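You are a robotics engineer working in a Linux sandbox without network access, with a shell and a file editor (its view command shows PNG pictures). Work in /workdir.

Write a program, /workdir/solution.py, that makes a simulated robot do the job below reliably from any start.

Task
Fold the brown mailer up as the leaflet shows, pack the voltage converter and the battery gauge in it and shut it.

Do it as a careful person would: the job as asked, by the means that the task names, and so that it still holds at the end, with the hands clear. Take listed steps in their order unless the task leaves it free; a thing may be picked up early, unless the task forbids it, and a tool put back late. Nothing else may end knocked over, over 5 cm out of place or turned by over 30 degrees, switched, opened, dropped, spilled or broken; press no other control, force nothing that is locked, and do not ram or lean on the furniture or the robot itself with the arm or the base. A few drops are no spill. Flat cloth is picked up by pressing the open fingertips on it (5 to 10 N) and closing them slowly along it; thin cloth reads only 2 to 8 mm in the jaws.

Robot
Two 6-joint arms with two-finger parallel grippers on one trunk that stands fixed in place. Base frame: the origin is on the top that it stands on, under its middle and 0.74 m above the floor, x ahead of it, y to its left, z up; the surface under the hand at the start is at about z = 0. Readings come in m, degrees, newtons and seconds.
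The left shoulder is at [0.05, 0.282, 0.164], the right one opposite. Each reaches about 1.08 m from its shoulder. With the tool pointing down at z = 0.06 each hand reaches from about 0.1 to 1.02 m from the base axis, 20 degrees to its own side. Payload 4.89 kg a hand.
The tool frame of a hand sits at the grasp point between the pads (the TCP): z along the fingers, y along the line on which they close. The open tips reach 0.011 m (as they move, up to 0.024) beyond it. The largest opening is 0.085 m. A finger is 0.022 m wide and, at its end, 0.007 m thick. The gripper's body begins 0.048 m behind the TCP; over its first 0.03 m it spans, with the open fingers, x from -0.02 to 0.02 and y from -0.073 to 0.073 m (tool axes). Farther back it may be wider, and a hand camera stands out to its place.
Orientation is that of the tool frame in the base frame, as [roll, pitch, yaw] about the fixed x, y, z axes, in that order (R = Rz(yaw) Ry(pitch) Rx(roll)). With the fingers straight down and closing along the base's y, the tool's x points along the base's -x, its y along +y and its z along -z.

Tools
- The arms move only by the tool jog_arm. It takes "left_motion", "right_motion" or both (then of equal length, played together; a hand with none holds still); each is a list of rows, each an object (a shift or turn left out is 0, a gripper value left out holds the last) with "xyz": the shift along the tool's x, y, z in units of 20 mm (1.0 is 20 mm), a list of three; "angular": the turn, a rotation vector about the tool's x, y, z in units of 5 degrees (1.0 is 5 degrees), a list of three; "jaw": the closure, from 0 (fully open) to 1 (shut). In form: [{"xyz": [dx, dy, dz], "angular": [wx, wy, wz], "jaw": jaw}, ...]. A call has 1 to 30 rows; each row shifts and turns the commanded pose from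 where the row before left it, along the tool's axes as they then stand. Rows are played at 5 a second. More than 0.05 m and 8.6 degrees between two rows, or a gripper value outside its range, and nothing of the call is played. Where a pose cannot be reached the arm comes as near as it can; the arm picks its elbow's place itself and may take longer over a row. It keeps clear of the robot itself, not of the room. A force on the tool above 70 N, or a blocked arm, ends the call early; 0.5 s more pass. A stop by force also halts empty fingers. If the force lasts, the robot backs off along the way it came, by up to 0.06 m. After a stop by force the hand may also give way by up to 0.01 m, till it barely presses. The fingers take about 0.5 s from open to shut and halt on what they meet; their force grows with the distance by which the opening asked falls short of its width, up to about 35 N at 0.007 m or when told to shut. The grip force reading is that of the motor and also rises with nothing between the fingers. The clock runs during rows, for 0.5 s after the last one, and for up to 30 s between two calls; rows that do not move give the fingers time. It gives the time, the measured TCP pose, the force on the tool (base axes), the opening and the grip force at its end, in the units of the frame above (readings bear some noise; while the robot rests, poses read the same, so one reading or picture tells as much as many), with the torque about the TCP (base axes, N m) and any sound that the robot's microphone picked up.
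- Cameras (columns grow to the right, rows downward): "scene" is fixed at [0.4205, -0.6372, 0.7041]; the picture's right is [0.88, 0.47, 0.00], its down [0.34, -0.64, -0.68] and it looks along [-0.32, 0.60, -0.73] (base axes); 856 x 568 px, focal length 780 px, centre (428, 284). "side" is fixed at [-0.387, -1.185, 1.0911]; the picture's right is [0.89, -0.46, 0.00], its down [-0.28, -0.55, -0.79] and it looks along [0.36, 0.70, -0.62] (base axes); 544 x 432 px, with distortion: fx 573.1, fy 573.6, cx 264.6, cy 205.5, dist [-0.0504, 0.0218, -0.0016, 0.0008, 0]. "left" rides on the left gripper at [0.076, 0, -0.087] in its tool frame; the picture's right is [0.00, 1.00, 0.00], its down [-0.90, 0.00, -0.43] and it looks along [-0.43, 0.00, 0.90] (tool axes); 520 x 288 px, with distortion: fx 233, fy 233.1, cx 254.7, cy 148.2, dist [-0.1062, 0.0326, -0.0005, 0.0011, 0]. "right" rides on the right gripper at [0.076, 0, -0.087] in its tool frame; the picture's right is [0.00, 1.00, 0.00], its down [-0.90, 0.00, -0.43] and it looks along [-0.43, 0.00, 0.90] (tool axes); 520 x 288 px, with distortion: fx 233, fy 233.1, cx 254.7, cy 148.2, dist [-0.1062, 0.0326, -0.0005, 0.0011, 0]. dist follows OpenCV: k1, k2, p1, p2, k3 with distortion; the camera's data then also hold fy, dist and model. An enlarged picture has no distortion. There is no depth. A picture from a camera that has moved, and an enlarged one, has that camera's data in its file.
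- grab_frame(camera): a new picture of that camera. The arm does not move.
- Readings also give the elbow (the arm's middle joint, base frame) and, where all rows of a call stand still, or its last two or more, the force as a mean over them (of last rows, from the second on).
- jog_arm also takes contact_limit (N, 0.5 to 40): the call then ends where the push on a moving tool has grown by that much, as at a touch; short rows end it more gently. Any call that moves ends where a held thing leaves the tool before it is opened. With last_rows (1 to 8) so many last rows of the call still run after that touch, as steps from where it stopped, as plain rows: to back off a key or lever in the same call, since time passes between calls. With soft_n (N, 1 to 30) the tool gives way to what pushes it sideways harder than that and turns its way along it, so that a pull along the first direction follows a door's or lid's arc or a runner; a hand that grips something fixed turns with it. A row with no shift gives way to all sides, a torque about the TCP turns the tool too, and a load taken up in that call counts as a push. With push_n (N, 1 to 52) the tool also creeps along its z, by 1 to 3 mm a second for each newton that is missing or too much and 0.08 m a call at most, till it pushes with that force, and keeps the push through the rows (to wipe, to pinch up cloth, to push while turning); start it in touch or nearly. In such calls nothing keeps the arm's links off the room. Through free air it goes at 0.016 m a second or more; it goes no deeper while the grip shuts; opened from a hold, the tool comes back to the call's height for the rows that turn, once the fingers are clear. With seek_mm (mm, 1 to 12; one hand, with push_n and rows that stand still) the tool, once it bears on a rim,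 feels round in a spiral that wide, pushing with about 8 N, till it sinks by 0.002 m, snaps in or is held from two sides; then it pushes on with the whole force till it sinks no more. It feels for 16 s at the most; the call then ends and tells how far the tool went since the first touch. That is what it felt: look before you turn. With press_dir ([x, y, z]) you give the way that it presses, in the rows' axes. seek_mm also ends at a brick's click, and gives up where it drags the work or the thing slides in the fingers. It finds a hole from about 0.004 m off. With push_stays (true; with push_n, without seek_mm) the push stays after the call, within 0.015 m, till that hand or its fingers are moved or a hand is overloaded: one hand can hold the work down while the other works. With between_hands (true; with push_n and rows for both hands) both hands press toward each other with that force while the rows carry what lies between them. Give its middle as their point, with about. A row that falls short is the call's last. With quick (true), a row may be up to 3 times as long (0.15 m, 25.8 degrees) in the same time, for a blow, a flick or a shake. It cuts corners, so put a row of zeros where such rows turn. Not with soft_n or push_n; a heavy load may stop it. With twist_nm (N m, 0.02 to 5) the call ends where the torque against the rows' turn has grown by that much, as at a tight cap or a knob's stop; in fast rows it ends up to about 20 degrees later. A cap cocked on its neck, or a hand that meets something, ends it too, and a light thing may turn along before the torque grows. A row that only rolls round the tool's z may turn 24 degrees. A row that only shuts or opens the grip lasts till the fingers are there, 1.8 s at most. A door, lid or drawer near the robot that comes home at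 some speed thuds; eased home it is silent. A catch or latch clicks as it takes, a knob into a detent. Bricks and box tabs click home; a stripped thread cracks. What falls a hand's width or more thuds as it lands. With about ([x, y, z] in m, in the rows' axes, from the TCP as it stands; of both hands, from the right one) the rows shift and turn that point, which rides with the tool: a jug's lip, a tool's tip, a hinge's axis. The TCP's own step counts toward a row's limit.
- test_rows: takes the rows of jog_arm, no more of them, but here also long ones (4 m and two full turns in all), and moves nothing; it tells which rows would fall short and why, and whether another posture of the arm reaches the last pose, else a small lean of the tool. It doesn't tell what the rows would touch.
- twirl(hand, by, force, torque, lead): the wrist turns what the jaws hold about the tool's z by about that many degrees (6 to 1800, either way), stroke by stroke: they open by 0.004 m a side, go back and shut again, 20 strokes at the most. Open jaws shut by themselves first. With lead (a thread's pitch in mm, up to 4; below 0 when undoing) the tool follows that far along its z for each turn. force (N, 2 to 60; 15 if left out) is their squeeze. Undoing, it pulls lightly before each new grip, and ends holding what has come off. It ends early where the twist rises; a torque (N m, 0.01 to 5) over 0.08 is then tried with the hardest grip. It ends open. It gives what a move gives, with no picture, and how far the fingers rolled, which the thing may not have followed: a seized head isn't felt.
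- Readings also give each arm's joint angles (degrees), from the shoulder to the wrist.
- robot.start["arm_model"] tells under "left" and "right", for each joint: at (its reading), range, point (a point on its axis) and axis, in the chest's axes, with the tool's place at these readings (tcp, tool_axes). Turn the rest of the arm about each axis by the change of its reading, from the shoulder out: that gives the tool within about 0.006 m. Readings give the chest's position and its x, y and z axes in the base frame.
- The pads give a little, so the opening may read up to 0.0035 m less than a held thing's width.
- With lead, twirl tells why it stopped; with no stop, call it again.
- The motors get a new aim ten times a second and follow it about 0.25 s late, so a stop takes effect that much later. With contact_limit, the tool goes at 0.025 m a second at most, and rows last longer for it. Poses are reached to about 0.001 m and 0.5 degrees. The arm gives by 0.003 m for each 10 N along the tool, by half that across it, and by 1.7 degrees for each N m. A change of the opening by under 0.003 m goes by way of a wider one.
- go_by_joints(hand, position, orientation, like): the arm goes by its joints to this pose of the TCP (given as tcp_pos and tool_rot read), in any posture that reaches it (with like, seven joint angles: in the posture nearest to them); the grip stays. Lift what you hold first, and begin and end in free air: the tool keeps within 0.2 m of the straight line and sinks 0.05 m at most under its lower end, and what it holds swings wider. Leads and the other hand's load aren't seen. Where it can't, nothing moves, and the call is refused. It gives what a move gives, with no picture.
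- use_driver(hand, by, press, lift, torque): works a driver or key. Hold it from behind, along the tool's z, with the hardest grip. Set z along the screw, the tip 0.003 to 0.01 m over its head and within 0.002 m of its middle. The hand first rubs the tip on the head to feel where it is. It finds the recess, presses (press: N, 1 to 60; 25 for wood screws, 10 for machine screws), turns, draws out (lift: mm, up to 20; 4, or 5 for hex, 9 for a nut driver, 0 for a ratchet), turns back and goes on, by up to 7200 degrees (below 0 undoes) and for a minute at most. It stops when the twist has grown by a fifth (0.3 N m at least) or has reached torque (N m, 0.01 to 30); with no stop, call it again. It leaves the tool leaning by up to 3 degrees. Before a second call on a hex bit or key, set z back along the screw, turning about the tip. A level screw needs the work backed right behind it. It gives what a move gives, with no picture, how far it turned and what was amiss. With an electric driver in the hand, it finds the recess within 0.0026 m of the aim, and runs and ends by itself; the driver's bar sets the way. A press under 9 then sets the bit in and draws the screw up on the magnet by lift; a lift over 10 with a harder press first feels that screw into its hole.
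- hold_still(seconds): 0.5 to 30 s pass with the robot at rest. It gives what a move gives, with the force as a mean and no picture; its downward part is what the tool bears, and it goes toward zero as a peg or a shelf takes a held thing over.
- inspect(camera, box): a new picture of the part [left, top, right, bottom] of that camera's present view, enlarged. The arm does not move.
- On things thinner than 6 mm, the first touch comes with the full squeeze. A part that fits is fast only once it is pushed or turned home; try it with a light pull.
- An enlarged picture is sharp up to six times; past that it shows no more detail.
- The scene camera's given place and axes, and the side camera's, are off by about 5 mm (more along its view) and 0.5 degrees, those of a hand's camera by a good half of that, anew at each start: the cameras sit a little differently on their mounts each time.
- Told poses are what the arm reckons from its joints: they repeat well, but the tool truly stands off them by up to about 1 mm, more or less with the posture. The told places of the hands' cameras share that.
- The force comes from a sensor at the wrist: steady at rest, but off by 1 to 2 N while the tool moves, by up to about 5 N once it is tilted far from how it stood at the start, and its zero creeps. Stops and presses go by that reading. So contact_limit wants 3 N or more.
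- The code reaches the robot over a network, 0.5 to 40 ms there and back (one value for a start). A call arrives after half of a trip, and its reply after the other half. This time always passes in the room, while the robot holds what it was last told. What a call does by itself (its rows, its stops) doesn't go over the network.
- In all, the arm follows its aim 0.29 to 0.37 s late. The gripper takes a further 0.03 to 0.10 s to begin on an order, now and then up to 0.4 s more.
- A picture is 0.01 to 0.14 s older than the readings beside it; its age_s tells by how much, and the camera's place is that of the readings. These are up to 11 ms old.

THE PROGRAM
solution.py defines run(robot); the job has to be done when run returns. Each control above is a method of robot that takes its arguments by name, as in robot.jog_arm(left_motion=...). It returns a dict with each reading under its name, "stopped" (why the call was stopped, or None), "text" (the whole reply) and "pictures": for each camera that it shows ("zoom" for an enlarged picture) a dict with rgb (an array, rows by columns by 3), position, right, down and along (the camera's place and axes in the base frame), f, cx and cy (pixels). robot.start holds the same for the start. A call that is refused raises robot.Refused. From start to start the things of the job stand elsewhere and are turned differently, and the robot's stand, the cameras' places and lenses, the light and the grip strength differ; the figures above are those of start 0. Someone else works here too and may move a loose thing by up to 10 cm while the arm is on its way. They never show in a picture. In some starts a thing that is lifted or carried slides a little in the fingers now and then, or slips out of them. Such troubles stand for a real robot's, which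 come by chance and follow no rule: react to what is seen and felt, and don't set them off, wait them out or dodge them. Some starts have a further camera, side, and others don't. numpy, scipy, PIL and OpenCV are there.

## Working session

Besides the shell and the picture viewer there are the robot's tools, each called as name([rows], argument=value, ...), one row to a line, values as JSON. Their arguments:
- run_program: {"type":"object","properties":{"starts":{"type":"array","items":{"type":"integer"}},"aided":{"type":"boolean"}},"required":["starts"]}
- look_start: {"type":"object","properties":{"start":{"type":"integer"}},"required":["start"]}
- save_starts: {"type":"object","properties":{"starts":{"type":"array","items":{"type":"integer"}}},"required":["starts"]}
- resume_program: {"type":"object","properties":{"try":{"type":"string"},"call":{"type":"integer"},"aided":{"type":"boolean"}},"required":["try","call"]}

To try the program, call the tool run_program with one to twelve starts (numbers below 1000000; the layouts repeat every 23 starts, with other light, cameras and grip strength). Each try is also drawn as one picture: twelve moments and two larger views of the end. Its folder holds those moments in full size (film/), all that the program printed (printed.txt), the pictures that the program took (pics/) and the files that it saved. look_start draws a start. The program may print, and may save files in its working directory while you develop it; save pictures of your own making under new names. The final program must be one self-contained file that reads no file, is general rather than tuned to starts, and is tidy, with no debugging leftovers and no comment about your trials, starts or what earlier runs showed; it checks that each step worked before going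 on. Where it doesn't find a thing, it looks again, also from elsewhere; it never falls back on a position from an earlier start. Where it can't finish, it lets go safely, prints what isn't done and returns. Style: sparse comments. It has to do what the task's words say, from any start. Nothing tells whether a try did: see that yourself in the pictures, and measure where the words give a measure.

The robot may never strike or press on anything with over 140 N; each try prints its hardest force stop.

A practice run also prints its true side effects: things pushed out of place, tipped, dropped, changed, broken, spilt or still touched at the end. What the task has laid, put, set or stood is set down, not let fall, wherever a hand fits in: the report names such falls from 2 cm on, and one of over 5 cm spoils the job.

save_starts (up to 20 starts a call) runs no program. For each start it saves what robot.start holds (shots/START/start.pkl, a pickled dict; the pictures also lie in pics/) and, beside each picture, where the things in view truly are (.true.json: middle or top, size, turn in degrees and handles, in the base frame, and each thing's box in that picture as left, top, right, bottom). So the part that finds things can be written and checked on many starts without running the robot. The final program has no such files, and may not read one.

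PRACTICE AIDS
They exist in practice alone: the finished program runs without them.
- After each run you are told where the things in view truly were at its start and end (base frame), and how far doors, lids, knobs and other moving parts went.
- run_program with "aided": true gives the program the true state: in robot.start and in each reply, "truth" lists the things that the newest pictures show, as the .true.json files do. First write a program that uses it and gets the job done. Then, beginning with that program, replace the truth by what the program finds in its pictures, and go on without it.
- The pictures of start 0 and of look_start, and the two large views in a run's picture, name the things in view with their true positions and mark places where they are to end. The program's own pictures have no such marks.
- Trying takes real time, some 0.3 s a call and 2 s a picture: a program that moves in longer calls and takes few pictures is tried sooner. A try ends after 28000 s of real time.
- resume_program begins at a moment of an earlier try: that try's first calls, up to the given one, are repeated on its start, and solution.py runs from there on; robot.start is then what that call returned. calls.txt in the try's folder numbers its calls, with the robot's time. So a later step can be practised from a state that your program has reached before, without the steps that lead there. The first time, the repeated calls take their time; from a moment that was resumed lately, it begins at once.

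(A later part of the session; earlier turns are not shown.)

run_program(starts=[108,64,81,72,71,67,63,54,68,52], aided=true)

```text
start 108: the program ran to its end; ended at 2169 s after 682 calls; force stops 1, the hardest at 70 N; side effects: none; picture: runs/069_start108/film.png
truly, at the start (base frame, m): brown mailer middle [0.14, 0.082, 0.002], turned -101.0 degrees; voltage converter middle [0.01, -0.227, 0.008], turned 84.0 degrees; brown mailer inside top [0.144, 0.082, 0.003], turned -101.0 degrees; battery gauge middle [0.012, -0.129, 0.009], turned 178.0 degrees; mailer leaflet middle [0.496, 0.099, 0.134], turned -88.0 degrees; brown mailer tuck flap middle [0.372, 0.036, 0.002], turned to -0.1 degrees (shut 90.0, open 0.0); blue parts tray middle [0.191, -0.259, 0.006], turned -59.0 degrees; brown mailer left lid wing middle [0.317, 0.148, 0.002], turned to 0.0 degrees (shut 90.0, open 0.0); brown mailer lid middle [0.297, 0.051, 0.002], turned to 0.0 degrees (shut 90.0, open 0.0); brown mailer right lid wing middle [0.278, -0.045, 0.002], turned to -0.0 degrees (shut 90.0, open 0.0); brown mailer left back ear middle [0.239, 0.172, 0.002], turned to 0.0 degrees (shut 90.0, open 0.0)
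truly, at the end (base frame, m): brown mailer middle [0.139, 0.173, 0.002], turned -106.0 degrees; voltage converter middle [0.01, -0.227, 0.008], turned 84.0 degrees; brown mailer inside top [0.143, 0.172, 0.003], turned -106.0 degrees; battery gauge middle [0.299, -0.321, 0.009], turned 45.0 degrees
truly, parts that move: brown mailer tuck flap turns from 90 (shut) to 0 (open) degrees: -0.1 at the start, -0.1 to 0.4 on the way, 0.3 at the end; brown mailer left lid wing turns from 90 (shut) to 0 (open) degrees: 0 at the start, 0 to 1.1 on the way, 1 at the end; brown mailer lid turns from 90 (shut) to 0 (open) degrees: 0 at the start, 0 to 0.1 on the way, 0 at the end; brown mailer right lid wing turns from 90 (shut) to 0 (open) degrees: -0 at the start, -0 to 1.3 on the way, 1.1 at the end; brown mailer left back ear turns from 90 (shut) to 0 (open) degrees: 0 at the start, 0 to 1.4 on the way, 1.2 at the end; brown mailer left wall top turns from 90 (shut) to 0 (open) degrees: 0 at the start, 0 to 0 on the way, -0 at the end; brown mailer left outer wall turns from 90 (shut) to 0 (open) degrees: 0 at the start, 0 to 0.4 on the way, 0.2 at the end; brown mailer left inner wall turns from 90 (shut) to 0 (open) degrees: 0 at the start, 0 to 0 on the way, -0 at the end
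FAIL RuntimeError('the hands find no room to work')

start 64: the program ran to its end; ended at 1812 s after 629 calls; force stops 1, the hardest at 70 N; side effects: none; picture: runs/069_start64/film.png
truly, at the start (base frame, m): brown mailer middle [0.142, 0.105, 0.002], turned -101.0 degrees; voltage converter middle [0.237, -0.194, 0.012], turned -164.0 degrees; brown mailer inside top [0.146, 0.105, 0.003], turned -101.0 degrees; battery gauge middle [0.008, -0.203, 0.009], turned -95.0 degrees; mailer leaflet middle [0.511, 0.023, 0.134], turned -85.0 degrees; brown mailer tuck flap middle [0.374, 0.06, 0.002], turned to -0.1 degrees (shut 90.0, open 0.0); brown mailer left lid wing middle [0.319, 0.171, 0.002], turned to 0.0 degrees (shut 90.0, open 0.0); brown mailer lid middle [0.299, 0.074, 0.002], turned to 0.0 degrees (shut 90.0, open 0.0); brown mailer right lid wing middle [0.28, -0.022, 0.002], turned to -0.0 degrees (shut 90.0, open 0.0); brown mailer back wall middle [0.222, 0.09, 0.002], turned to 0.0 degrees (shut 90.0, open 0.0); brown mailer left back ear middle [0.241, 0.195, 0.002], turned to 0.0 degrees (shut 90.0, open 0.0); blue parts tray middle [0.253, -0.218, 0.006], turned -97.0 degrees; brown mailer right back ear middle [0.199, -0.015, 0.002], turned to -0.0 degrees (shut 90.0, open 0.0); brown mailer left outer wall middle [0.165, 0.221, 0.002], turned to 0.0 degrees (shut 90.0, open 0.0); brown mailer left wall top middle [0.171, 0.253, 0.002], turned to 0.0 degrees (shut 90.0, open 0.0); brown mailer left inner wall middle [0.177, 0.285, 0.002], turned to 0.0 degrees (shut 90.0, open 0.0)
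truly, at the end (base frame, m): brown mailer middle [0.13, 0.176, 0.002], turned -107.0 degrees; voltage converter middle [0.237, -0.194, 0.012], turned -164.0 degrees; brown mailer inside top [0.134, 0.175, 0.003], turned -107.0 degrees; battery gauge middle [0.008, -0.203, 0.009], turned -95.0 degrees
truly, parts that move: brown mailer tuck flap turns from 90 (shut) to 0 (open) degrees: -0.1 at the start, -0.1 to 0.5 on the way, 0.3 at the end; brown mailer left lid wing turns from 90 (shut) to 0 (open) degrees: 0 at the start, 0 to 1.3 on the way, 1.2 at the end; brown mailer lid turns from 90 (shut) to 0 (open) degrees: 0 at the start, 0 to 0.1 on the way, 0 at the end; brown mailer right lid wing turns from 90 (shut) to 0 (open) degrees: -0 at the start, -0 to 0.8 on the way, 0.7 at the end; brown mailer back wall turns from 90 (shut) to 0 (open) degrees: 0 at the start, 0 to 0 on the way, -0 at the end; brown mailer left back ear turns from 90 (shut) to 0 (open) degrees: 0 at the start, 0 to 1.1 on the way, 1.1 at the end; brown mailer right back ear turns from 90 (shut) to 0 (open) degrees: -0 at the start, -0 to 0.8 on the way, 0.8 at the end; brown mailer left outer wall turns from 90 (shut) to 0 (open) degrees: 0 at the start, 0 to 0.5 on the way, 0.1 at the end
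FAIL RuntimeError('the hands find no room to work')

start 81: the program ran to its end; ended at 2419 s after 821 calls; force stops 1, the hardest at 72 N; side effects: none; picture: runs/069_start81/film.png
truly, at the start (base frame, m): brown mailer middle [0.143, -0.165, 0.002], turned 104.0 degrees; voltage converter middle [0.242, 0.158, 0.008], turned 65.0 degrees; brown mailer inside top [0.139, -0.166, 0.003], turned 104.0 degrees; battery gauge middle [0.059, 0.246, 0.013], turned 22.0 degrees; brown mailer left front ear middle [0.247, -0.249, 0.002], turned to -0.0 degrees (shut 90.0, open 0.0); brown mailer front wall middle [0.221, -0.145, 0.002], turned to 0.0 degrees (shut 90.0, open 0.0); brown mailer left inner wall middle [0.188, -0.342, 0.002], turned to -0.0 degrees (shut 90.0, open 0.0); brown mailer left wall top middle [0.18, -0.311, 0.002], turned to -0.0 degrees (shut 90.0, open 0.0); brown mailer left outer wall middle [0.172, -0.279, 0.002], turned to -0.0 degrees (shut 90.0, open 0.0)
truly, at the end (base frame, m): brown mailer middle [0.23, -0.061, 0.002], turned 115.0 degrees; voltage converter middle [0.242, -0.088, 0.011], turned 24.0 degrees; brown mailer inside top [0.227, -0.063, 0.003], turned 115.0 degrees; battery gauge middle [0.214, -0.039, 0.012], turned -155.0 degrees
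truly, parts that move: brown mailer left front ear turns from 90 (shut) to 0 (open) degrees: -0 at the start, -1.4 to 151 on the way, 89.4 at the end; brown mailer front wall turns from 90 (shut) to 0 (open) degrees: 0 at the start, 0 to 135 on the way, 89 at the end; brown mailer left inner wall turns from 90 (shut) to 0 (open) degrees: -0 at the start, -1.8 to 110.4 on the way, 93.6 at the end; brown mailer left wall top turns from 90 (shut) to 0 (open) degrees: -0 at the start, -1.9 to 86.7 on the way, 85.7 at the end; brown mailer left outer wall turns from 90 (shut) to 0 (open) degrees: -0 at the start, -11.8 to 90.4 on the way, 89.5 at the end; brown mailer right inner wall turns from 90 (shut) to 0 (open) degrees: -0 at the start, -0.5 to 109.8 on the way, 91.8 at the end; brown mailer right front ear turns from 90 (shut) to 0 (open) degrees: -0 at the start, -1.4 to 154.5 on the way, 89.4 at the end; brown mailer right outer wall turns from 90 (shut) to 0 (open) degrees: -0 at the start, -0 to 90.3 on the way, 89.5 at the end
DONE

start 72: the program ran to its end; ended at 1859 s after 623 calls; force stops 0; side effects: none; picture: runs/069_start72/film.png
truly, at the start (base frame, m): brown mailer middle [0.226, -0.02, 0.002], turned 69.0 degrees; voltage converter middle [0.269, 0.182, 0.011], turned 172.0 degrees; brown mailer inside top [0.222, -0.019, 0.003], turned 69.0 degrees; battery gauge middle [0.224, 0.34, 0.009], turned -95.0 degrees; burnt brushplate middle [0.1, 0.81, 0.008], turned 102.0 degrees; brass thumb nut middle [0.115, 0.962, 0.11], turned 90.0 degrees; motor end cover middle [0.115, 1.0, 0.092], turned 90.0 degrees; brown mailer right front ear middle [0.339, 0.052, 0.002], turned to -0.0 degrees (shut 90.0, open 0.0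); brown mailer front wall middle [0.301, -0.049, 0.002], turned to -0.0 degrees (shut 90.0, open 0.0); brown mailer right wall top middle [0.28, 0.121, 0.002], turned to -0.0 degrees (shut 90.0, open 0.0); brown mailer right outer wall middle [0.268, 0.09, 0.002], turned to 0.0 degrees (shut 90.0, open 0.0); brown mailer right inner wall middle [0.292, 0.151, 0.002], turned to -0.0 degrees (shut 90.0, open 0.0)
truly, at the end (base frame, m): brown mailer middle [0.302, 0.082, 0.002], turned 79.0 degrees; battery gauge middle [0.294, 0.055, 0.012], turned -11.0 degrees
truly, parts that move: brown mailer right front ear turns from 90 (shut) to 0 (open) degrees: -0 at the start, -3 to 149.2 on the way, 89.4 at the end; brown mailer front wall turns from 90 (shut) to 0 (open) degrees: -0 at the start, -0 to 136 on the way, 89.1 at the end; brown mailer right wall top turns from 90 (shut) to 0 (open) degrees: -0 at the start, -0 to 82.2 on the way, 81.8 at the end; brown mailer right outer wall turns from 90 (shut) to 0 (open) degrees: 0 at the start, -1.7 to 90.4 on the way, 89.6 at the end; brown mailer right inner wall turns from 90 (shut) to 0 (open) degrees: -0 at the start, -0 to 110 on the way, 97.5 at the end; brown mailer right back ear turns from 90 (shut) to 0 (open) degrees: 0 at the start, -49.1 to 154.7 on the way, 89.5 at the end; brown mailer right lid wing turns from 90 (shut) to 0 (open) degrees: 0 at the start, -0.5 to 161.1 on the way, 89.1 at the end; brown mailer back wall turns from 90 (shut) to 0 (open) degrees: 0 at the start, 0 to 153.4 on the way, 91.3 at the end
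DONE

start 71: the program ran to its end; ended at 1779 s after 587 calls; force stops 0; side effects: none; picture: runs/069_start71/film.png
truly, at the start (base frame, m): brown mailer middle [0.159, -0.083, 0.002], turned 74.0 degrees; voltage converter middle [0.089, 0.209, 0.012], turned 3.0 degrees; brown mailer inside top [0.155, -0.082, 0.003], turned 74.0 degrees; battery gauge middle [0.221, 0.349, 0.009], turned 39.0 degrees; brass thumb nut middle [0.115, 0.962, 0.11], turned 90.0 degrees; burnt brushplate middle [0.1, 0.81, 0.008], turned 102.0 degrees; motor end cover middle [0.115, 1.0, 0.092], turned 90.0 degrees; brass thumb nut middle [0.115, 1.038, 0.11], turned 90.0 degrees; brown mailer right front ear middle [0.265, -0.001, 0.002], turned to -0.0 degrees (shut 90.0, open 0.0); brown mailer front wall middle [0.237, -0.105, 0.002], turned to 0.0 degrees (shut 90.0, open 0.0); brown mailer right inner wall middle [0.208, 0.093, 0.002], turned to 0.0 degrees (shut 90.0, open 0.0); brown mailer right wall top middle [0.2, 0.062, 0.002], turned to 0.0 degrees (shut 90.0, open 0.0); brown mailer right outer wall middle [0.191, 0.031, 0.002], turned to -0.0 degrees (shut 90.0, open 0.0)
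truly, at the end (base frame, m): brown mailer middle [0.269, -0.027, 0.002], turned -103.0 degrees; voltage converter middle [0.27, -0.053, 0.011], turned 168.0 degrees; brown mailer inside top [0.273, -0.028, 0.003], turned -103.0 degrees
truly, parts that move: brown mailer right front ear turns from 90 (shut) to 0 (open) degrees: -0 at the start, -1 to 153 on the way, 89.4 at the end; brown mailer front wall turns from 90 (shut) to 0 (open) degrees: 0 at the start, 0 to 134.8 on the way, 89.1 at the end; brown mailer right inner wall turns from 90 (shut) to 0 (open) degrees: 0 at the start, 0 to 110 on the way, 92.8 at the end; brown mailer right wall top turns from 90 (shut) to 0 (open) degrees: 0 at the start, 0 to 88.6 on the way, 86.5 at the end; brown mailer right outer wall turns from 90 (shut) to 0 (open) degrees: -0 at the start, -1.8 to 90 on the way, 89.5 at the end; brown mailer right back ear turns from 90 (shut) to 0 (open) degrees: -0 at the start, -53.8 to 152.8 on the way, 89.5 at the end; brown mailer right lid wing turns from 90 (shut) to 0 (open) degrees: -0 at the start, -0 to 157.7 on the way, 91.2 at the end; brown mailer back wall turns from 90 (shut) to 0 (open) degrees: 0 at the start, 0 to 154.8 on the way, 91.1 at the end
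DONE

start 67: the program ran to its end; ended at 2020 s after 614 calls; force stops 0; side effects: none; picture: runs/069_start67/film.png
truly, at the start (base frame, m): brown mailer middle [0.105, -0.155, 0.002], turned 107.0 degrees; voltage converter middle [0.03, 0.184, 0.012], turned 119.0 degrees; brown mailer inside top [0.101, -0.156, 0.003], turned 107.0 degrees; battery gauge middle [0.243, 0.271, 0.009], turned -134.0 degrees; brown mailer left front ear middle [0.213, -0.234, 0.002], turned to -0.0 degrees (shut 90.0, open 0.0); brown mailer front wall middle [0.182, -0.131, 0.002], turned to 0.0 degrees (shut 90.0, open 0.0)
truly, at the end (base frame, m): brown mailer middle [0.197, -0.043, 0.002], turned -82.0 degrees; voltage converter middle [0.198, -0.008, 0.011], turned 4.0 degrees; brown mailer inside top [0.201, -0.042, 0.003], turned -82.0 degrees; battery gauge middle [0.209, -0.069, 0.012], turned 8.0 degrees
truly, parts that move: brown mailer left front ear turns from 90 (shut) to 0 (open) degrees: -0 at the start, -1.1 to 153.5 on the way, 89.4 at the end; brown mailer front wall turns from 90 (shut) to 0 (open) degrees: 0 at the start, 0 to 134.8 on the way, 88.3 at the end; brown mailer right front ear turns from 90 (shut) to 0 (open) degrees: 0 at the start, -1.1 to 151.1 on the way, 89.4 at the end; brown mailer right outer wall turns from 90 (shut) to 0 (open) degrees: 0 at the start, -4.4 to 90 on the way, 89.5 at the end; brown mailer right wall top turns from 90 (shut) to 0 (open) degrees: 0 at the start, -0.9 to 89.5 on the way, 87.8 at the end; brown mailer right inner wall turns from 90 (shut) to 0 (open) degrees: 0 at the start, -0.2 to 110.1 on the way, 91.5 at the end; brown mailer right back ear turns from 90 (shut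) to 0 (open) degrees: 0 at the start, -50.5 to 157.1 on the way, 89.5 at the end; brown mailer left outer wall turns from 90 (shut) to 0 (open) degrees: -0 at the start, -0 to 90.5 on the way, 89.5 at the end
DONE

start 63: the program ran to its end; ended at 2040 s after 679 calls; force stops 0; side effects: post tray was pushed out of place; picture: runs/069_start63/film.png
truly, at the start (base frame, m): brown mailer middle [0.144, -0.143, 0.002], turned 92.0 degrees; voltage converter middle [0.128, 0.215, 0.012], turned 54.0 degrees; brown mailer inside top [0.14, -0.143, 0.003], turned 92.0 degrees; battery gauge middle [0.265, 0.185, 0.009], turned -56.0 degrees; brown mailer left front ear middle [0.226, -0.248, 0.002], turned to -0.0 degrees (shut 90.0, open 0.0); brown mailer front wall middle [0.224, -0.141, 0.002], turned to 0.0 degrees (shut 90.0, open 0.0)
truly, at the end (base frame, m): brown mailer middle [0.243, -0.017, 0.002], turned -116.0 degrees; voltage converter middle [0.261, 0.004, 0.011], turned -27.0 degrees; brown mailer inside top [0.247, -0.018, 0.003], turned -116.0 degrees; battery gauge middle [0.235, -0.044, 0.012], turned 153.0 degrees
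truly, parts that move: brown mailer left front ear turns from 90 (shut) to 0 (open) degrees: -0 at the start, -1.1 to 151.9 on the way, 89.4 at the end; brown mailer front wall turns from 90 (shut) to 0 (open) degrees: 0 at the start, 0 to 134.8 on the way, 89.1 at the end; brown mailer right inner wall turns from 90 (shut) to 0 (open) degrees: -0 at the start, -0 to 108.8 on the way, 95.2 at the end; brown mailer right wall top turns from 90 (shut) to 0 (open) degrees: -0 at the start, -0 to 85.6 on the way, 84.1 at the end; brown mailer right front ear turns from 90 (shut) to 0 (open) degrees: 0 at the start, -1.1 to 151.4 on the way, 89.4 at the end; brown mailer right outer wall turns from 90 (shut) to 0 (open) degrees: 0 at the start, -1.9 to 90.5 on the way, 89.6 at the end; brown mailer right back ear turns from 90 (shut) to 0 (open) degrees: 0 at the start, -50.4 to 154.4 on the way, 89.5 at the end; brown mailer right lid wing turns from 90 (shut) to 0 (open) degrees: 0.1 at the start, 0.1 to 159.8 on the way, 89.1 at the end
DONE

start 54: the program ran to its end; ended at 1798 s after 589 calls; force stops 0; side effects: none; picture: runs/069_start54/film.png
truly, at the start (base frame, m): brown mailer middle [0.141, -0.189, 0.002], turned 109.0 degrees; voltage converter middle [0.069, 0.195, 0.012], turned 134.0 degrees; brown mailer inside top [0.137, -0.19, 0.003], turned 109.0 degrees; battery gauge middle [0.172, 0.049, 0.009], turned 113.0 degrees; brown mailer front wall middle [0.217, -0.163, 0.002], turned to -0.0 degrees (shut 90.0, open 0.0); brown mailer right front ear middle [0.18, -0.061, 0.002], turned to 0.0 degrees (shut 90.0, open 0.0); brown mailer left front ear middle [0.251, -0.264, 0.002], turned to -0.0 degrees (shut 90.0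, open 0.0)
truly, at the end (base frame, m): brown mailer middle [0.268, -0.003, 0.002], turned 102.0 degrees; voltage converter middle [0.27, -0.036, 0.011], turned -169.0 degrees; brown mailer inside top [0.264, -0.004, 0.003], turned 102.0 degrees; battery gauge middle [0.259, 0.023, 0.012], turned 12.0 degrees
truly, parts that move: brown mailer front wall turns from 90 (shut) to 0 (open) degrees: -0 at the start, -0 to 135 on the way, 89.1 at the end; brown mailer right front ear turns from 90 (shut) to 0 (open) degrees: 0 at the start, -1.4 to 154.1 on the way, 89.4 at the end; brown mailer left front ear turns from 90 (shut) to 0 (open) degrees: -0 at the start, -1.4 to 151.7 on the way, 89.4 at the end; brown mailer right outer wall turns from 90 (shut) to 0 (open) degrees: 0 at the start, 0 to 90.1 on the way, 89.5 at the end; brown mailer right wall top turns from 90 (shut) to 0 (open) degrees: 0 at the start, -0.1 to 86.8 on the way, 84.8 at the end; brown mailer right inner wall turns from 90 (shut) to 0 (open) degrees: 0 at the start, -0.1 to 111.1 on the way, 94.5 at the end; brown mailer right back ear turns from 90 (shut) to 0 (open) degrees: 0 at the start, -45.7 to 153.8 on the way, 89.5 at the end; brown mailer left outer wall turns from 90 (shut) to 0 (open) degrees: -0 at the start, -11.4 to 90.4 on the way, 89.5 at the end
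DONE

start 68: the program ran to its end; ended at 1822 s after 582 calls; force stops 0; side effects: none; picture: runs/069_start68/film.png
truly, at the start (base frame, m): brown mailer middle [0.15, -0.104, 0.002], turned 94.0 degrees; voltage converter middle [0.103, 0.265, 0.012], turned -39.0 degrees; brown mailer inside top [0.146, -0.105, 0.003], turned 94.0 degrees; battery gauge middle [0.234, 0.169, 0.009], turned -101.0 degrees
truly, at the end (base frame, m): brown mailer middle [0.278, 0.143, 0.002], turned 104.0 degrees; voltage converter middle [0.284, 0.116, 0.011], turned 13.0 degrees; brown mailer inside top [0.274, 0.143, 0.003], turned 104.0 degrees; battery gauge middle [0.27, 0.17, 0.012], turned 13.0 degrees; brown mailer right wall top middle [0.258, 0.226, 0.061], turned to 83.1 degrees (shut 90.0, open 0.0)
truly, parts that move: brown mailer right inner wall turns from 90 (shut) to 0 (open) degrees: -0 at the start, -0 to 109.9 on the way, 96.2 at the end; brown mailer right wall top turns from 90 (shut) to 0 (open) degrees: -0 at the start, -0 to 84.6 on the way, 83.1 at the end; brown mailer right front ear turns from 90 (shut) to 0 (open) degrees: -0 at the start, -2.2 to 154.2 on the way, 89.4 at the end; brown mailer right outer wall turns from 90 (shut) to 0 (open) degrees: -0 at the start, -1.7 to 90 on the way, 89.6 at the end; brown mailer front wall turns from 90 (shut) to 0 (open) degrees: 0 at the start, 0 to 135.5 on the way, 89.1 at the end; brown mailer left front ear turns from 90 (shut) to 0 (open) degrees: -0 at the start, -2.2 to 153.2 on the way, 89.4 at the end; brown mailer right back ear turns from 90 (shut) to 0 (open) degrees: 0 at the start, -51.2 to 152.2 on the way, 89.5 at the end; brown mailer back wall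 turns from 90 (shut) to 0 (open) degrees: -0 at the start, -0 to 154.1 on the way, 91.3 at the end
DONE

start 52: the program ran to its end; ended at 2367 s after 754 calls; force stops 0; side effects: none; picture: runs/069_start52/film.png
truly, at the start (base frame, m): brown mailer middle [0.159, 0.144, 0.002], turned -99.0 degrees; voltage converter middle [0.225, -0.22, 0.012], turned 11.0 degrees; brown mailer inside top [0.163, 0.144, 0.003], turned -99.0 degrees; battery gauge middle [0.226, -0.134, 0.009], turned 118.0 degrees; mailer leaflet middle [0.488, -0.087, 0.134], turned -98.0 degrees; brown mailer left lid wing middle [0.333, 0.217, 0.002], turned to 0.0 degrees (shut 90.0, open 0.0); brown mailer tuck flap middle [0.392, 0.108, 0.002], turned to -0.1 degrees (shut 90.0, open 0.0); brown mailer left back ear middle [0.254, 0.238, 0.002], turned to -0.0 degrees (shut 90.0, open 0.0); brown mailer lid middle [0.317, 0.119, 0.002], turned to 0.0 degrees (shut 90.0, open 0.0); brown mailer right lid wing middle [0.302, 0.022, 0.002], turned to 0.0 degrees (shut 90.0, open 0.0); brown mailer left inner wall middle [0.187, 0.325, 0.002], turned to -0.0 degrees (shut 90.0, open 0.0); brown mailer back wall middle [0.239, 0.132, 0.002], turned to 0.0 degrees (shut 90.0, open 0.0); brown mailer left wall top middle [0.182, 0.293, 0.002], turned to -0.0 degrees (shut 90.0, open 0.0)
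truly, at the end (base frame, m): brown mailer middle [0.176, 0.102, 0.002], turned 98.0 degrees; brown mailer inside top [0.172, 0.102, 0.003], turned 98.0 degrees; battery gauge middle [0.18, 0.073, 0.012], turned 8.0 degrees
truly, parts that move: brown mailer left lid wing turns from 90 (shut) to 0 (open) degrees: 0 at the start, -2 to 161.6 on the way, 92.3 at the end; brown mailer tuck flap turns from 90 (shut) to 0 (open) degrees: -0.1 at the start, -0.7 to 129.6 on the way, 88.6 at the end; brown mailer left back ear turns from 90 (shut) to 0 (open) degrees: -0 at the start, -49.6 to 157.4 on the way, 89.5 at the end; brown mailer lid turns from 90 (shut) to 0 (open) degrees: 0 at the start, -4.3 to 91.4 on the way, 91 at the end; brown mailer right lid wing turns from 90 (shut) to 0 (open) degrees: 0 at the start, 0 to 162.9 on the way, 89 at the end; brown mailer left inner wall turns from 90 (shut) to 0 (open) degrees: -0 at the start, -0 to 108.9 on the way, 96.3 at the end; brown mailer back wall turns from 90 (shut) to 0 (open) degrees: 0 at the start, -0.2 to 153.6 on the way, 91.3 at the end; brown mailer left wall top turns from 90 (shut) to 0 (open) degrees: -0 at the start, -0.9 to 84.7 on the way, 83 at the end
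DONE
```

```bash
cd /workdir; cut -c1-140 runs/069_start108/log.txt | head -32; echo; cut -c1-140 runs/069_start64/log.txt | head -24; echo; for s in 81 72 71 67 63 54 68 52; do echo "== $s"; grep -v "seen err\|  plan\|  slide\|  stock" runs/069_start$s/log.txt | grep ":\|FAIL\|DONE\|BAD" | cut -c1-200; done
```

```text
[24] t=60 survey err -0.6 -0.2 -0.2 agree 0.27 leaf [0.4  0.09 2.  ] [-0.05   0.626] things 2
[24] t=60 clearing the work place
[38] t=112 prying up the front wall
[38] t=112   slide left [0.0899 0.1426] -116.24662627127637
   [43] stop: row 16 (left hand): the force on the tool passed its limit at 70
[60] t=184   seen err -0.5 -0.0 -0.2  moved -34 -47 -11 agree 0.32 | true  | est 
[60] t=184   slide left [0.0971 0.1185] -125.15179567023114
   [66] stop: row 3 (left hand): the held thing left the tool; the commanded p
[75] t=228   seen err 0.4 -0.1 0.2  moved -7 -9 -8 agree 0.31 | true  | est 
[75] t=228   slide left [0.1017 0.1077] -131.8081637237408
   [82] stop: row 3 (left hand): the held thing left the tool; the commanded p
[99] t=301   seen err -0.1 -0.6 -0.4  moved -6 -3 -13 agree 0.29 | true  | est 
[99] t=301   slide left [0.1005 0.1014] -134.41738414243878
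   [105] stop: row 3 (left hand): the held thing left the tool; the commanded p
[124] t=376   seen err 0.2 -0.0 -0.1  moved -7 -1 -12 agree 0.30 | true  | est 
[124] t=376   slide left [0.0978 0.0948] -137.1095807344613
   [131] stop: row 3 (left hand): the held thing left the tool; the commanded p
[147] t=448   seen err -0.1 0.1 0.4  moved -6 -1 -12 agree 0.25 | true  | est 
prying up the front wall: the hands find no room to work
[157] t=476   seen err 0.4 0.3 0.3  moved -0 0 0 agree 0.30 | true  | est 
[157] t=476 prying up the front wall
[157] t=476   slide left [0.075  0.0884] -129.65980117003568
[170] t=514   seen err 0.4 -0.7 -0.3  moved 0 -7 -3 agree 0.29 | true  | est 
[170] t=514   slide left [0.1002 0.0941] -137.31692694633838
   [176] stop: row 3 (left hand): the held thing left the tool; the commanded p
[184] t=567   seen err -1.1 -0.5 -0.7  moved -11 2 -7 agree 0.27 | true  | est 
[184] t=567   slide left [0.1013 0.0982] -135.69931813092066
[200] t=612   seen err 0.1 -0.4 -0.2  moved -11 0 -5 agree 0.29 | true  | est 
[200] t=612   slide left [0.0936 0.1001] -136.2163550998593
[213] t=652   seen err -0.4 0.2 -0.3  moved -7 -6 -5 agree 0.27 | true  | est 
[213] t=652   plan left 0 room 4 [9, 0] cpu 32
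[249] t=749   seen err -0.1 -0.4 -0.2  moved 1 -1 -0 agree 0.27 | true  | est 

[24] t=60 survey err -0.3 0.6 -0.2 agree 0.23 leaf [0.42 0.02 4.  ] [-0.05   0.626] things 2
[24] t=60 prying up the front wall
[24] t=60   slide left [0.1126 0.1352] -121.16319650116985
   [30] stop: row 3 (left hand): the held thing left the tool; the commanded p
[39] t=108   seen err -0.7 0.7 -0.4  moved -10 -9 -9 agree 0.28 | true  | est 
[39] t=108   slide left [0.1079 0.1334] -122.44440914863493
   [45] stop: row 3 (left hand): the held thing left the tool; the commanded p
[70] t=183   seen err -0.9 0.7 -0.2  moved -5 -6 -6 agree 0.25 | true  | est 
[70] t=183   slide left [0.112  0.1365] -121.19668553910955
   [77] stop: row 3 (left hand): the held thing left the tool; the commanded p
[86] t=225   seen err -0.7 0.4 0.1  moved -10 -4 -5 agree 0.28 | true  | est 
[86] t=225   slide left [0.1117 0.1364] -120.91197175661749
   [93] stop: row 3 (left hand): the held thing left the tool; the commanded p
[100] t=266   seen err -1.0 0.6 0.0  moved -10 -4 -5 agree 0.28 | true  | est 
[100] t=266   slide left [0.1119 0.1366] -120.98254025857003
   [106] stop: row 3 (left hand): the held thing left the tool; the commanded p
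[114] t=306   seen err -0.3 0.3 -0.1  moved -9 -3 -5 agree 0.28 | true  | est 
prying up the front wall: the hands find no room to work
[124] t=332   seen err -0.1 0.3 -0.1  moved -0 0 -0 agree 0.28 | true  | est 
[124] t=332 prying up the front wall
[124] t=332   slide left [0.1113 0.137 ] -121.06008983702021
[139] t=373   seen err -0.4 0.0 -0.1  moved -9 -4 -5 agree 0.29 | true  | est 
[139] t=373   slide left [0.1112 0.1374] -121.08696778114748
   [146] stop: row 3 (left hand): the held thing left the tool; the commanded p

== 81
rolling the ends: the wall's tab did not click home
rolling the ends: the wall's tab did not click home
   [361] stop: row 28 (left hand): the force on the tool passed its limit at 72
rolling the ends: the left hand was stopped on its way: stopped in row 28 (left hand): the force on the tool passed its limit at 72 N (the readings are from after the stop); the commanded pose is now 
   [409] ['heard: click']
   [415] stop: row 14 (left hand): the force on the tool changed by as much as 
rolling the ends: the wall's tab did not click home
   [530] ['heard: click']
   [536] stop: row 14 (right hand): the force on the tool changed by as much as
   [762] stop: row 6 (left hand): the force on the tool changed by as much as w
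   [801] stop: row 19 (left hand): the force on the tool changed by as much as 
[821] t=2419 DONE front=89 back=91 lid=91 flap=89 o+=90 t+=88 i+=92 fe+=89 be+=90 w+=91 o-=90 t-=86 i-=94 fe-=89 be-=90 w-=89
== 72
   [230] ['heard: click']
   [237] stop: row 13 (left hand): the force on the tool changed by as much as 
   [301] ['heard: click']
   [307] stop: row 14 (right hand): the force on the tool changed by as much as
packing: the fingers did not close on the thing
   [581] stop: row 6 (right hand): the force on the tool changed by as much as 
   [606] stop: row 19 (left hand): the force on the tool changed by as much as 
[623] t=1859 DONE front=89 back=91 lid=91 flap=88 o+=90 t+=82 i+=98 fe+=89 be+=90 w+=89 o-=90 t-=88 i-=91 fe-=89 be-=90 w-=89
== 71
   [203] ['heard: click']
   [209] stop: row 14 (right hand): the force on the tool changed by as much as
   [274] ['heard: click']
   [280] stop: row 14 (left hand): the force on the tool changed by as much as 
packing: a thing does not lie where it was
   [542] stop: row 6 (right hand): the force on the tool changed by as much as 
   [569] stop: row 20 (right hand): the force on the tool changed by as much as
[587] t=1779 DONE front=89 back=91 lid=91 flap=88 o+=90 t+=86 i+=93 fe+=89 be+=90 w+=91 o-=90 t-=86 i-=94 fe-=89 be-=90 w-=90
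== 67
   [305] ['heard: click']
   [374] ['heard: click']
   [380] stop: row 14 (right hand): the force on the tool changed by as much as
   [565] stop: row 10 (right hand): the held thing left the tool; the commanded
   [569] stop: row 6 (right hand): the force on the tool changed by as much as 
   [597] stop: row 20 (right hand): the force on the tool changed by as much as
[614] t=2020 DONE front=88 back=91 lid=91 flap=88 o+=90 t+=88 i+=92 fe+=89 be+=90 w+=89 o-=90 t-=84 i-=96 fe-=89 be-=90 w-=89
== 63
   [258] ['heard: click']
   [326] ['heard: click']
   [332] stop: row 13 (left hand): the force on the tool changed by as much as 
[354] t=1080   confirm: truly off 14.2 -34.1 21.0
packing: the mailer does not lie where it was
   [661] stop: row 20 (left hand): the force on the tool changed by as much as 
[679] t=2040 DONE front=89 back=91 lid=91 flap=88 o+=90 t+=84 i+=95 fe+=89 be+=90 w+=89 o-=90 t-=84 i-=95 fe-=89 be-=90 w-=89
== 54
   [247] ['heard: click']
rolling the ends: an ear is not folded in
   [340] ['heard: click']
   [346] stop: row 14 (right hand): the force on the tool changed by as much as
   [545] stop: row 6 (left hand): the force on the tool changed by as much as w
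   [572] stop: row 20 (left hand): the force on the tool changed by as much as 
[589] t=1798 DONE front=89 back=91 lid=91 flap=88 o+=90 t+=85 i+=94 fe+=89 be+=90 w+=92 o-=90 t-=85 i-=94 fe-=89 be-=90 w-=90
== 68
   [224] ['heard: click']
   [231] stop: row 14 (left hand): the force on the tool changed by as much as 
   [295] ['heard: click']
   [301] stop: row 14 (right hand): the force on the tool changed by as much as
   [535] stop: row 6 (left hand): the force on the tool changed by as much as w
   [561] stop: row 19 (left hand): the force on the tool changed by as much as 
[582] t=1822 DONE front=89 back=91 lid=91 flap=88 o+=90 t+=83 i+=96 fe+=89 be+=90 w+=89 o-=90 t-=90 i-=89 fe-=89 be-=90 w-=91
== 52
   [207] stop: row 7 (right hand): the force on the tool changed by as much as 
creasing the back wall: the right hand was stopped: stopped in row 7 (right hand): the force on the tool changed by as much as was asked; the commanded pose now lies on the row's line, as far along as
   [234] stop: row 8 (left hand): the force on the tool changed by as much as w
creasing the back wall: the left hand was stopped: stopped in row 8 (left hand): the force on the tool changed by as much as was asked; the commanded pose now lies on the row's line, as far along as t
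   [377] stop: row 24 (right hand): the held thing left the tool; the commanded
   [384] ['heard: click']
   [390] stop: row 14 (right hand): the force on the tool changed by as much as
   [449] stop: row 24 (right hand): the held thing left the tool; the commanded
   [456] ['heard: click']
   [462] stop: row 14 (right hand): the force on the tool changed by as much as
   [704] stop: row 11 (left hand): the held thing left the tool; the commanded 
   [709] stop: row 6 (left hand): the force on the tool changed by as much as w
   [735] stop: row 19 (left hand): the force on the tool changed by as much as 
[754] t=2367 DONE front=88 back=91 lid=91 flap=89 o+=90 t+=91 i+=88 fe+=-70 be+=90 w+=89 o-=90 t-=83 i-=96 fe-=89 be-=90 w-=92
```

View /workdir/runs/069_start63/film.png

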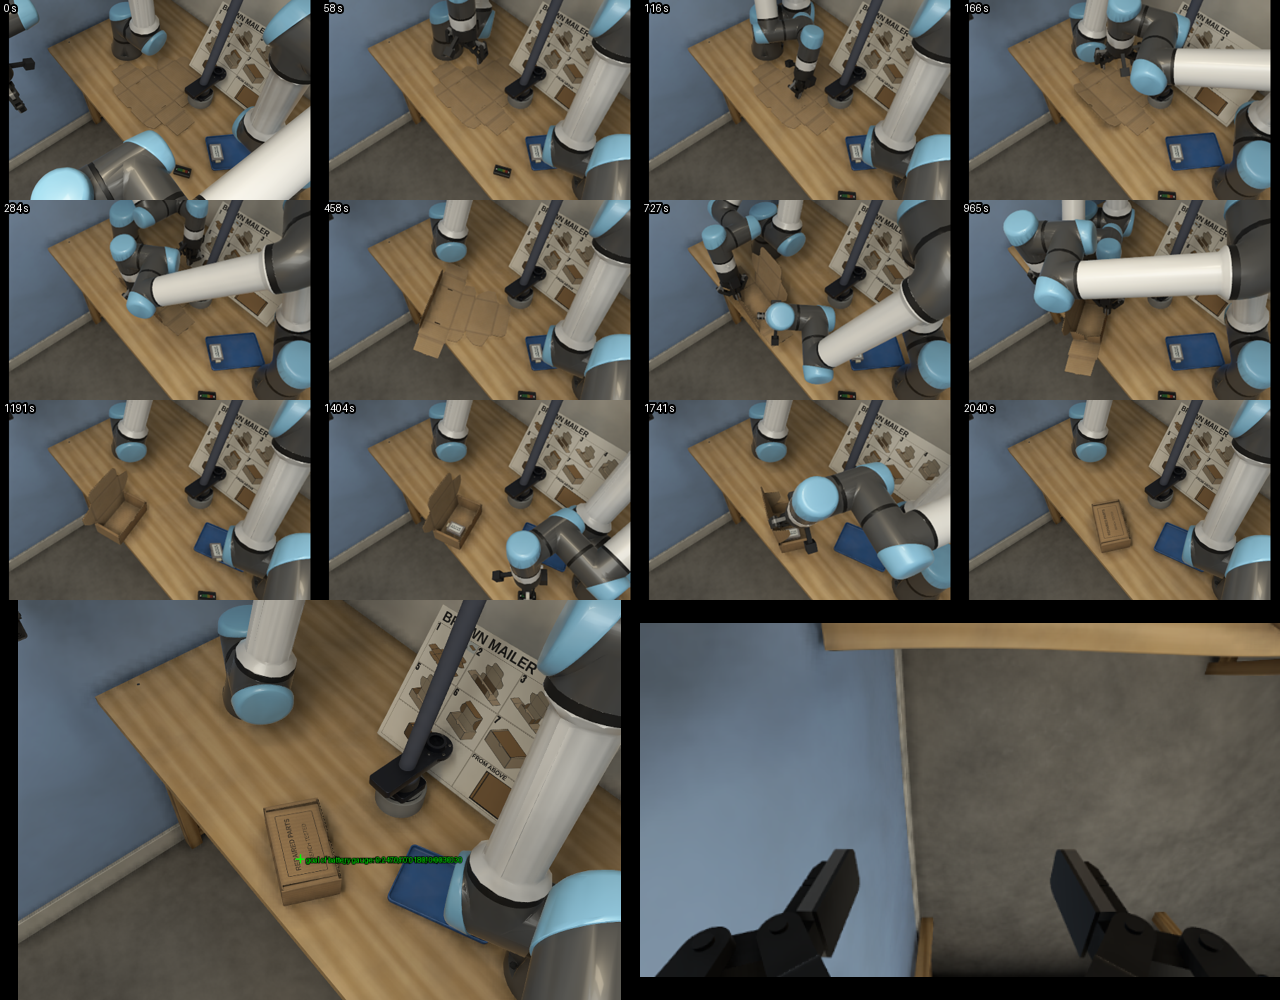

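```bash
cd /workdir; awk '/\[33[0-9]\]/,/bending the wings/' runs/069_start63/log.txt | cut -c1-130 | head -24; awk '$1>=345 && $1<=425' runs/069_start63/trace.txt | grep -v "j [LR]=[0-9]*  | box" | cut -c1-112 | awk 'NR%1==0' | head -48
```

```text
   [332] stop: row 13 (left hand): the force on the tool changed by as much as 
[346] t=1054   seen err -0.8 -0.2 -0.0  moved -1 -0 -0 agree 0.44 | true  | est 
[346] t=1054 packing
[346] t=1054   plan left 0 room 7 [0] cpu 0
[354] t=1080   confirm: truly off 14.2 -34.1 21.0
packing: the mailer does not lie where it was
[378] t=1149   seen err -0.6 -0.5 0.2  moved 14 -34 21 agree 0.42 | true  | est 
[378] t=1149 packing
[404] t=1208   stock [[0.26, 0.3], [0.122, 0.214]] []
[404] t=1208   slide left [ 0.2744 -0.0823] 214.21264625794888
[420] t=1257   seen err -0.5 0.2 0.5  moved -0 0 0 agree 0.44 | true  | est 
[420] t=1257   plan left 0 room 7 [0] cpu 11
[442] t=1321   seen err -0.6 0.5 -0.2  moved 4 2 1 agree 0.43 | true  | est 
[442] t=1321 packing
[451] t=1347   stock [[0.26, 0.3]] [-25]
[451] t=1347   slide left [ 0.2678 -0.0581] 203.76192759985545
[467] t=1395   seen err -1.2 -0.2 -0.0  moved -1 0 -0 agree 0.43 | true  | est 
[467] t=1395   plan left 0 room 6 [0] cpu 10
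[490] t=1460   seen err -1.0 -0.1 0.1  moved -2 0 -0 agree 0.43 | true  | est 
[490] t=1460 packing
[498] t=1486   stock [] [-25, 28]
[508] t=1512   seen err -1.0 -0.1 0.1  moved -1 -0 0 agree 0.44 | true  | est 
[508] t=1512 bending the wings
347 1062 j L=21  | l [-68.2, -326.0, 89.1] o64.0 F[1.2, -0.2, -0.1] | box 0.279 -0.086 0.002 -140.0 0 fe-=89 fro
349 1065 j L=8 contact_l=10  | l [-67.8, -326.1, 52.5] o64.0 F[1.2, -0.6, -0.4] | box 0.279 -0.086 0.002 -140.0 
350 1068 j L=11 contact_l=5  | l [-67.8, -326.1, 30.2] o64.0 F[1.6, -0.6, -0.4] | box 0.279 -0.086 0.002 -140.0 
351 1074 j L=2  | l [-67.7, -326.0, 30.6] o42.9 F[1.5, -0.4, -0.4] | box 0.279 -0.086 0.002 -140.0 0 fe-=89 fron
352 1075 j L=3  | l [-67.8, -327.2, 89.6] o43.5 F[2.9, -0.5, -2.7] | box 0.279 -0.086 0.002 -140.0 0 fe-=89 fron
353 1080 j L=19  | l [37.5, -29.6, 110.3] o42.9 F[-0.1, 0.6, -0.6] | box 0.304 -0.113 0.002 -161.0 0 fe-=89 fron
355 1084 j L=1  | l [37.7, -29.6, 140.6] o42.9 F[-0.2, 0.8, -1.0] | box 0.304 -0.113 0.002 -161.0 0 fe-=89 front
356 1088 j L=19  | l [68.1, -362.6, 91.4] o40.3 F[1.1, 0.4, -0.3] | box 0.304 -0.113 0.002 -161.0 0 fe-=89 front
357 1092 j L=23 contact_l=4 STOP | l [67.8, -362.7, 41.6] o40.3 F[1.4, 0.8, -0.1] | box 0.304 -0.113 0.002 -161.
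358 1094 j L=2  | l [67.8, -362.8, 41.5] o49.3 F[1.3, 0.3, -0.4] | box 0.304 -0.113 0.002 -161.0 0 fe-=89 front=
359 1095 j L=4  | l [68.4, -363.2, 110.5] o49.3 F[1.4, 0.0, -1.1] | box 0.304 -0.113 0.002 -161.0 0 fe-=89 front
361 1105 j L=20  | l [-71.1, -113.5, 280.4] o83.2 F[-0.3, 0.6, 0.9] | box 0.304 -0.113 0.002 -161.0 0 fe-=89 fro
362 1106 j L=1  | l [-72.8, -113.2, 278.2] o83.2 F[0.1, 0.6, 1.6] | box 0.304 -0.113 0.002 -161.0 0 fe-=89 front
366 1117 j R=20  | r [111.8, -85.7, 279.2] o85.1 F[-0.1, 0.0, -1.0] | box 0.304 -0.113 0.002 -161.0 0 fe-=89 fro
369 1131 j L=20  | l [-80.4, -77.4, 280.4] o83.2 F[-0.6, 0.7, 0.9] | box 0.304 -0.113 0.002 -161.0 0 fe-=89 fron
370 1132 j L=1  | l [-80.1, -77.6, 279.3] o83.2 F[-0.3, 0.5, 1.2] | box 0.304 -0.113 0.002 -161.0 0 fe-=89 front
374 1142 j R=19  | r [103.8, -49.5, 277.1] o85.1 F[0.1, 0.1, -0.8] | box 0.304 -0.113 0.002 -161.0 0 fe-=89 fron
375 1143 j R=1  | r [104.5, -50.9, 279.0] o85.1 F[0.4, -0.1, -0.8] | box 0.304 -0.113 0.002 -161.0 0 fe-=89 fron
379 1158 j L=24  | l [13.3, 6.4, 273.7] o83.2 F[0.7, -0.4, 0.5] | box 0.304 -0.113 0.002 -161.0 0 fe-=89 front=8
380 1158 j L=1  | l [11.7, 6.7, 270.6] o83.2 F[0.8, -0.1, 0.3] | box 0.304 -0.113 0.002 -161.0 0 fe-=89 front=89
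384 1169 j R=17  | r [-12.8, 6.7, 271.9] o85.1 F[1.0, 0.1, -0.1] | box 0.304 -0.113 0.002 -161.0 0 fe-=89 front=
392 1186 j L=9  | l [5.7, -248.7, 299.6] o83.2 F[1.0, 0.7, -0.5] | box 0.304 -0.113 0.002 -161.0 0 fe-=89 front=
401 1202 j R=9  | r [83.7, -22.3, 299.5] o85.1 F[2.1, -1.7, -0.5] | box 0.304 -0.113 0.002 -161.0 0 fe-=89 front
405 1223 j L=25  | l [34.6, -51.9, 106.5] o30.1 F[0.8, -0.3, 0.2] | box 0.304 -0.113 0.002 -161.0 0 fe-=89 front
406 1224 j L=1  | l [34.2, -53.3, 104.4] o30.1 F[0.5, 0.2, 0.4] | box 0.304 -0.113 0.002 -161.0 0 fe-=89 front=8
408 1228 j L=10 contact_l=12  | l [34.8, -52.7, 49.4] o30.1 F[0.1, 0.5, 0.6] | box 0.304 -0.113 0.002 -161.0 0 f
409 1230 j L=2  | l [35.2, -51.8, 49.5] o2.9 F[0.2, 0.5, 0.6] | box 0.304 -0.112 0.002 -161.0 0 fe-=89 front=89 
410 1232 j L=7  | l [34.9, -51.4, 49.6] o2.9 F[0.3, 0.9, 0.1] | box 0.274 -0.082 0.002 -146.0 0 fe-=89 front=89 
411 1233 j L=2  | l [35.1, -51.5, 49.5] o30.1 F[-0.1, 0.6, 0.2] | box 0.274 -0.082 0.002 -146.0 0 fe-=89 front=8
412 1234 j L=3  | l [35.5, -53.0, 104.5] o30.1 F[0.6, -0.0, -0.4] | box 0.274 -0.082 0.002 -146.0 0 fe-=89 front
413 1240 j L=25  | l [-109.5, -42.3, 278.3] o85.1 F[-0.2, 1.2, 0.5] | box 0.274 -0.082 0.002 -146.0 0 fe-=89 fro
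416 1250 j R=21  | r [75.7, -82.2, 277.3] o85.1 F[0.2, -0.1, -0.8] | box 0.274 -0.082 0.002 -146.0 0 fe-=89 fron
417 1251 j R=1  | r [72.0, -81.7, 278.7] o85.1 F[-0.2, -0.1, -0.7] | box 0.274 -0.082 0.002 -146.0 0 fe-=89 fron
421 1267 j L=21  | l [-32.2, -324.9, 91.1] o64.6 F[1.6, -0.1, -0.6] | box 0.274 -0.082 0.002 -146.0 0 fe-=89 fro
422 1268 j L=1  | l [-31.5, -327.3, 90.0] o64.6 F[1.8, -0.0, 0.0] | box 0.274 -0.082 0.002 -146.0 0 fe-=89 front
424 1271 j L=8 contact_l=10  | l [-32.7, -326.7, 52.7] o64.6 F[1.8, -0.0, 0.0] | box 0.274 -0.082 0.002 -146.0 0
425 1274 j L=11 contact_l=5  | l [-33.6, -326.8, 30.2] o64.6 F[1.3, -0.8, -0.4] | box 0.274 -0.082 0.002 -146.0 
```

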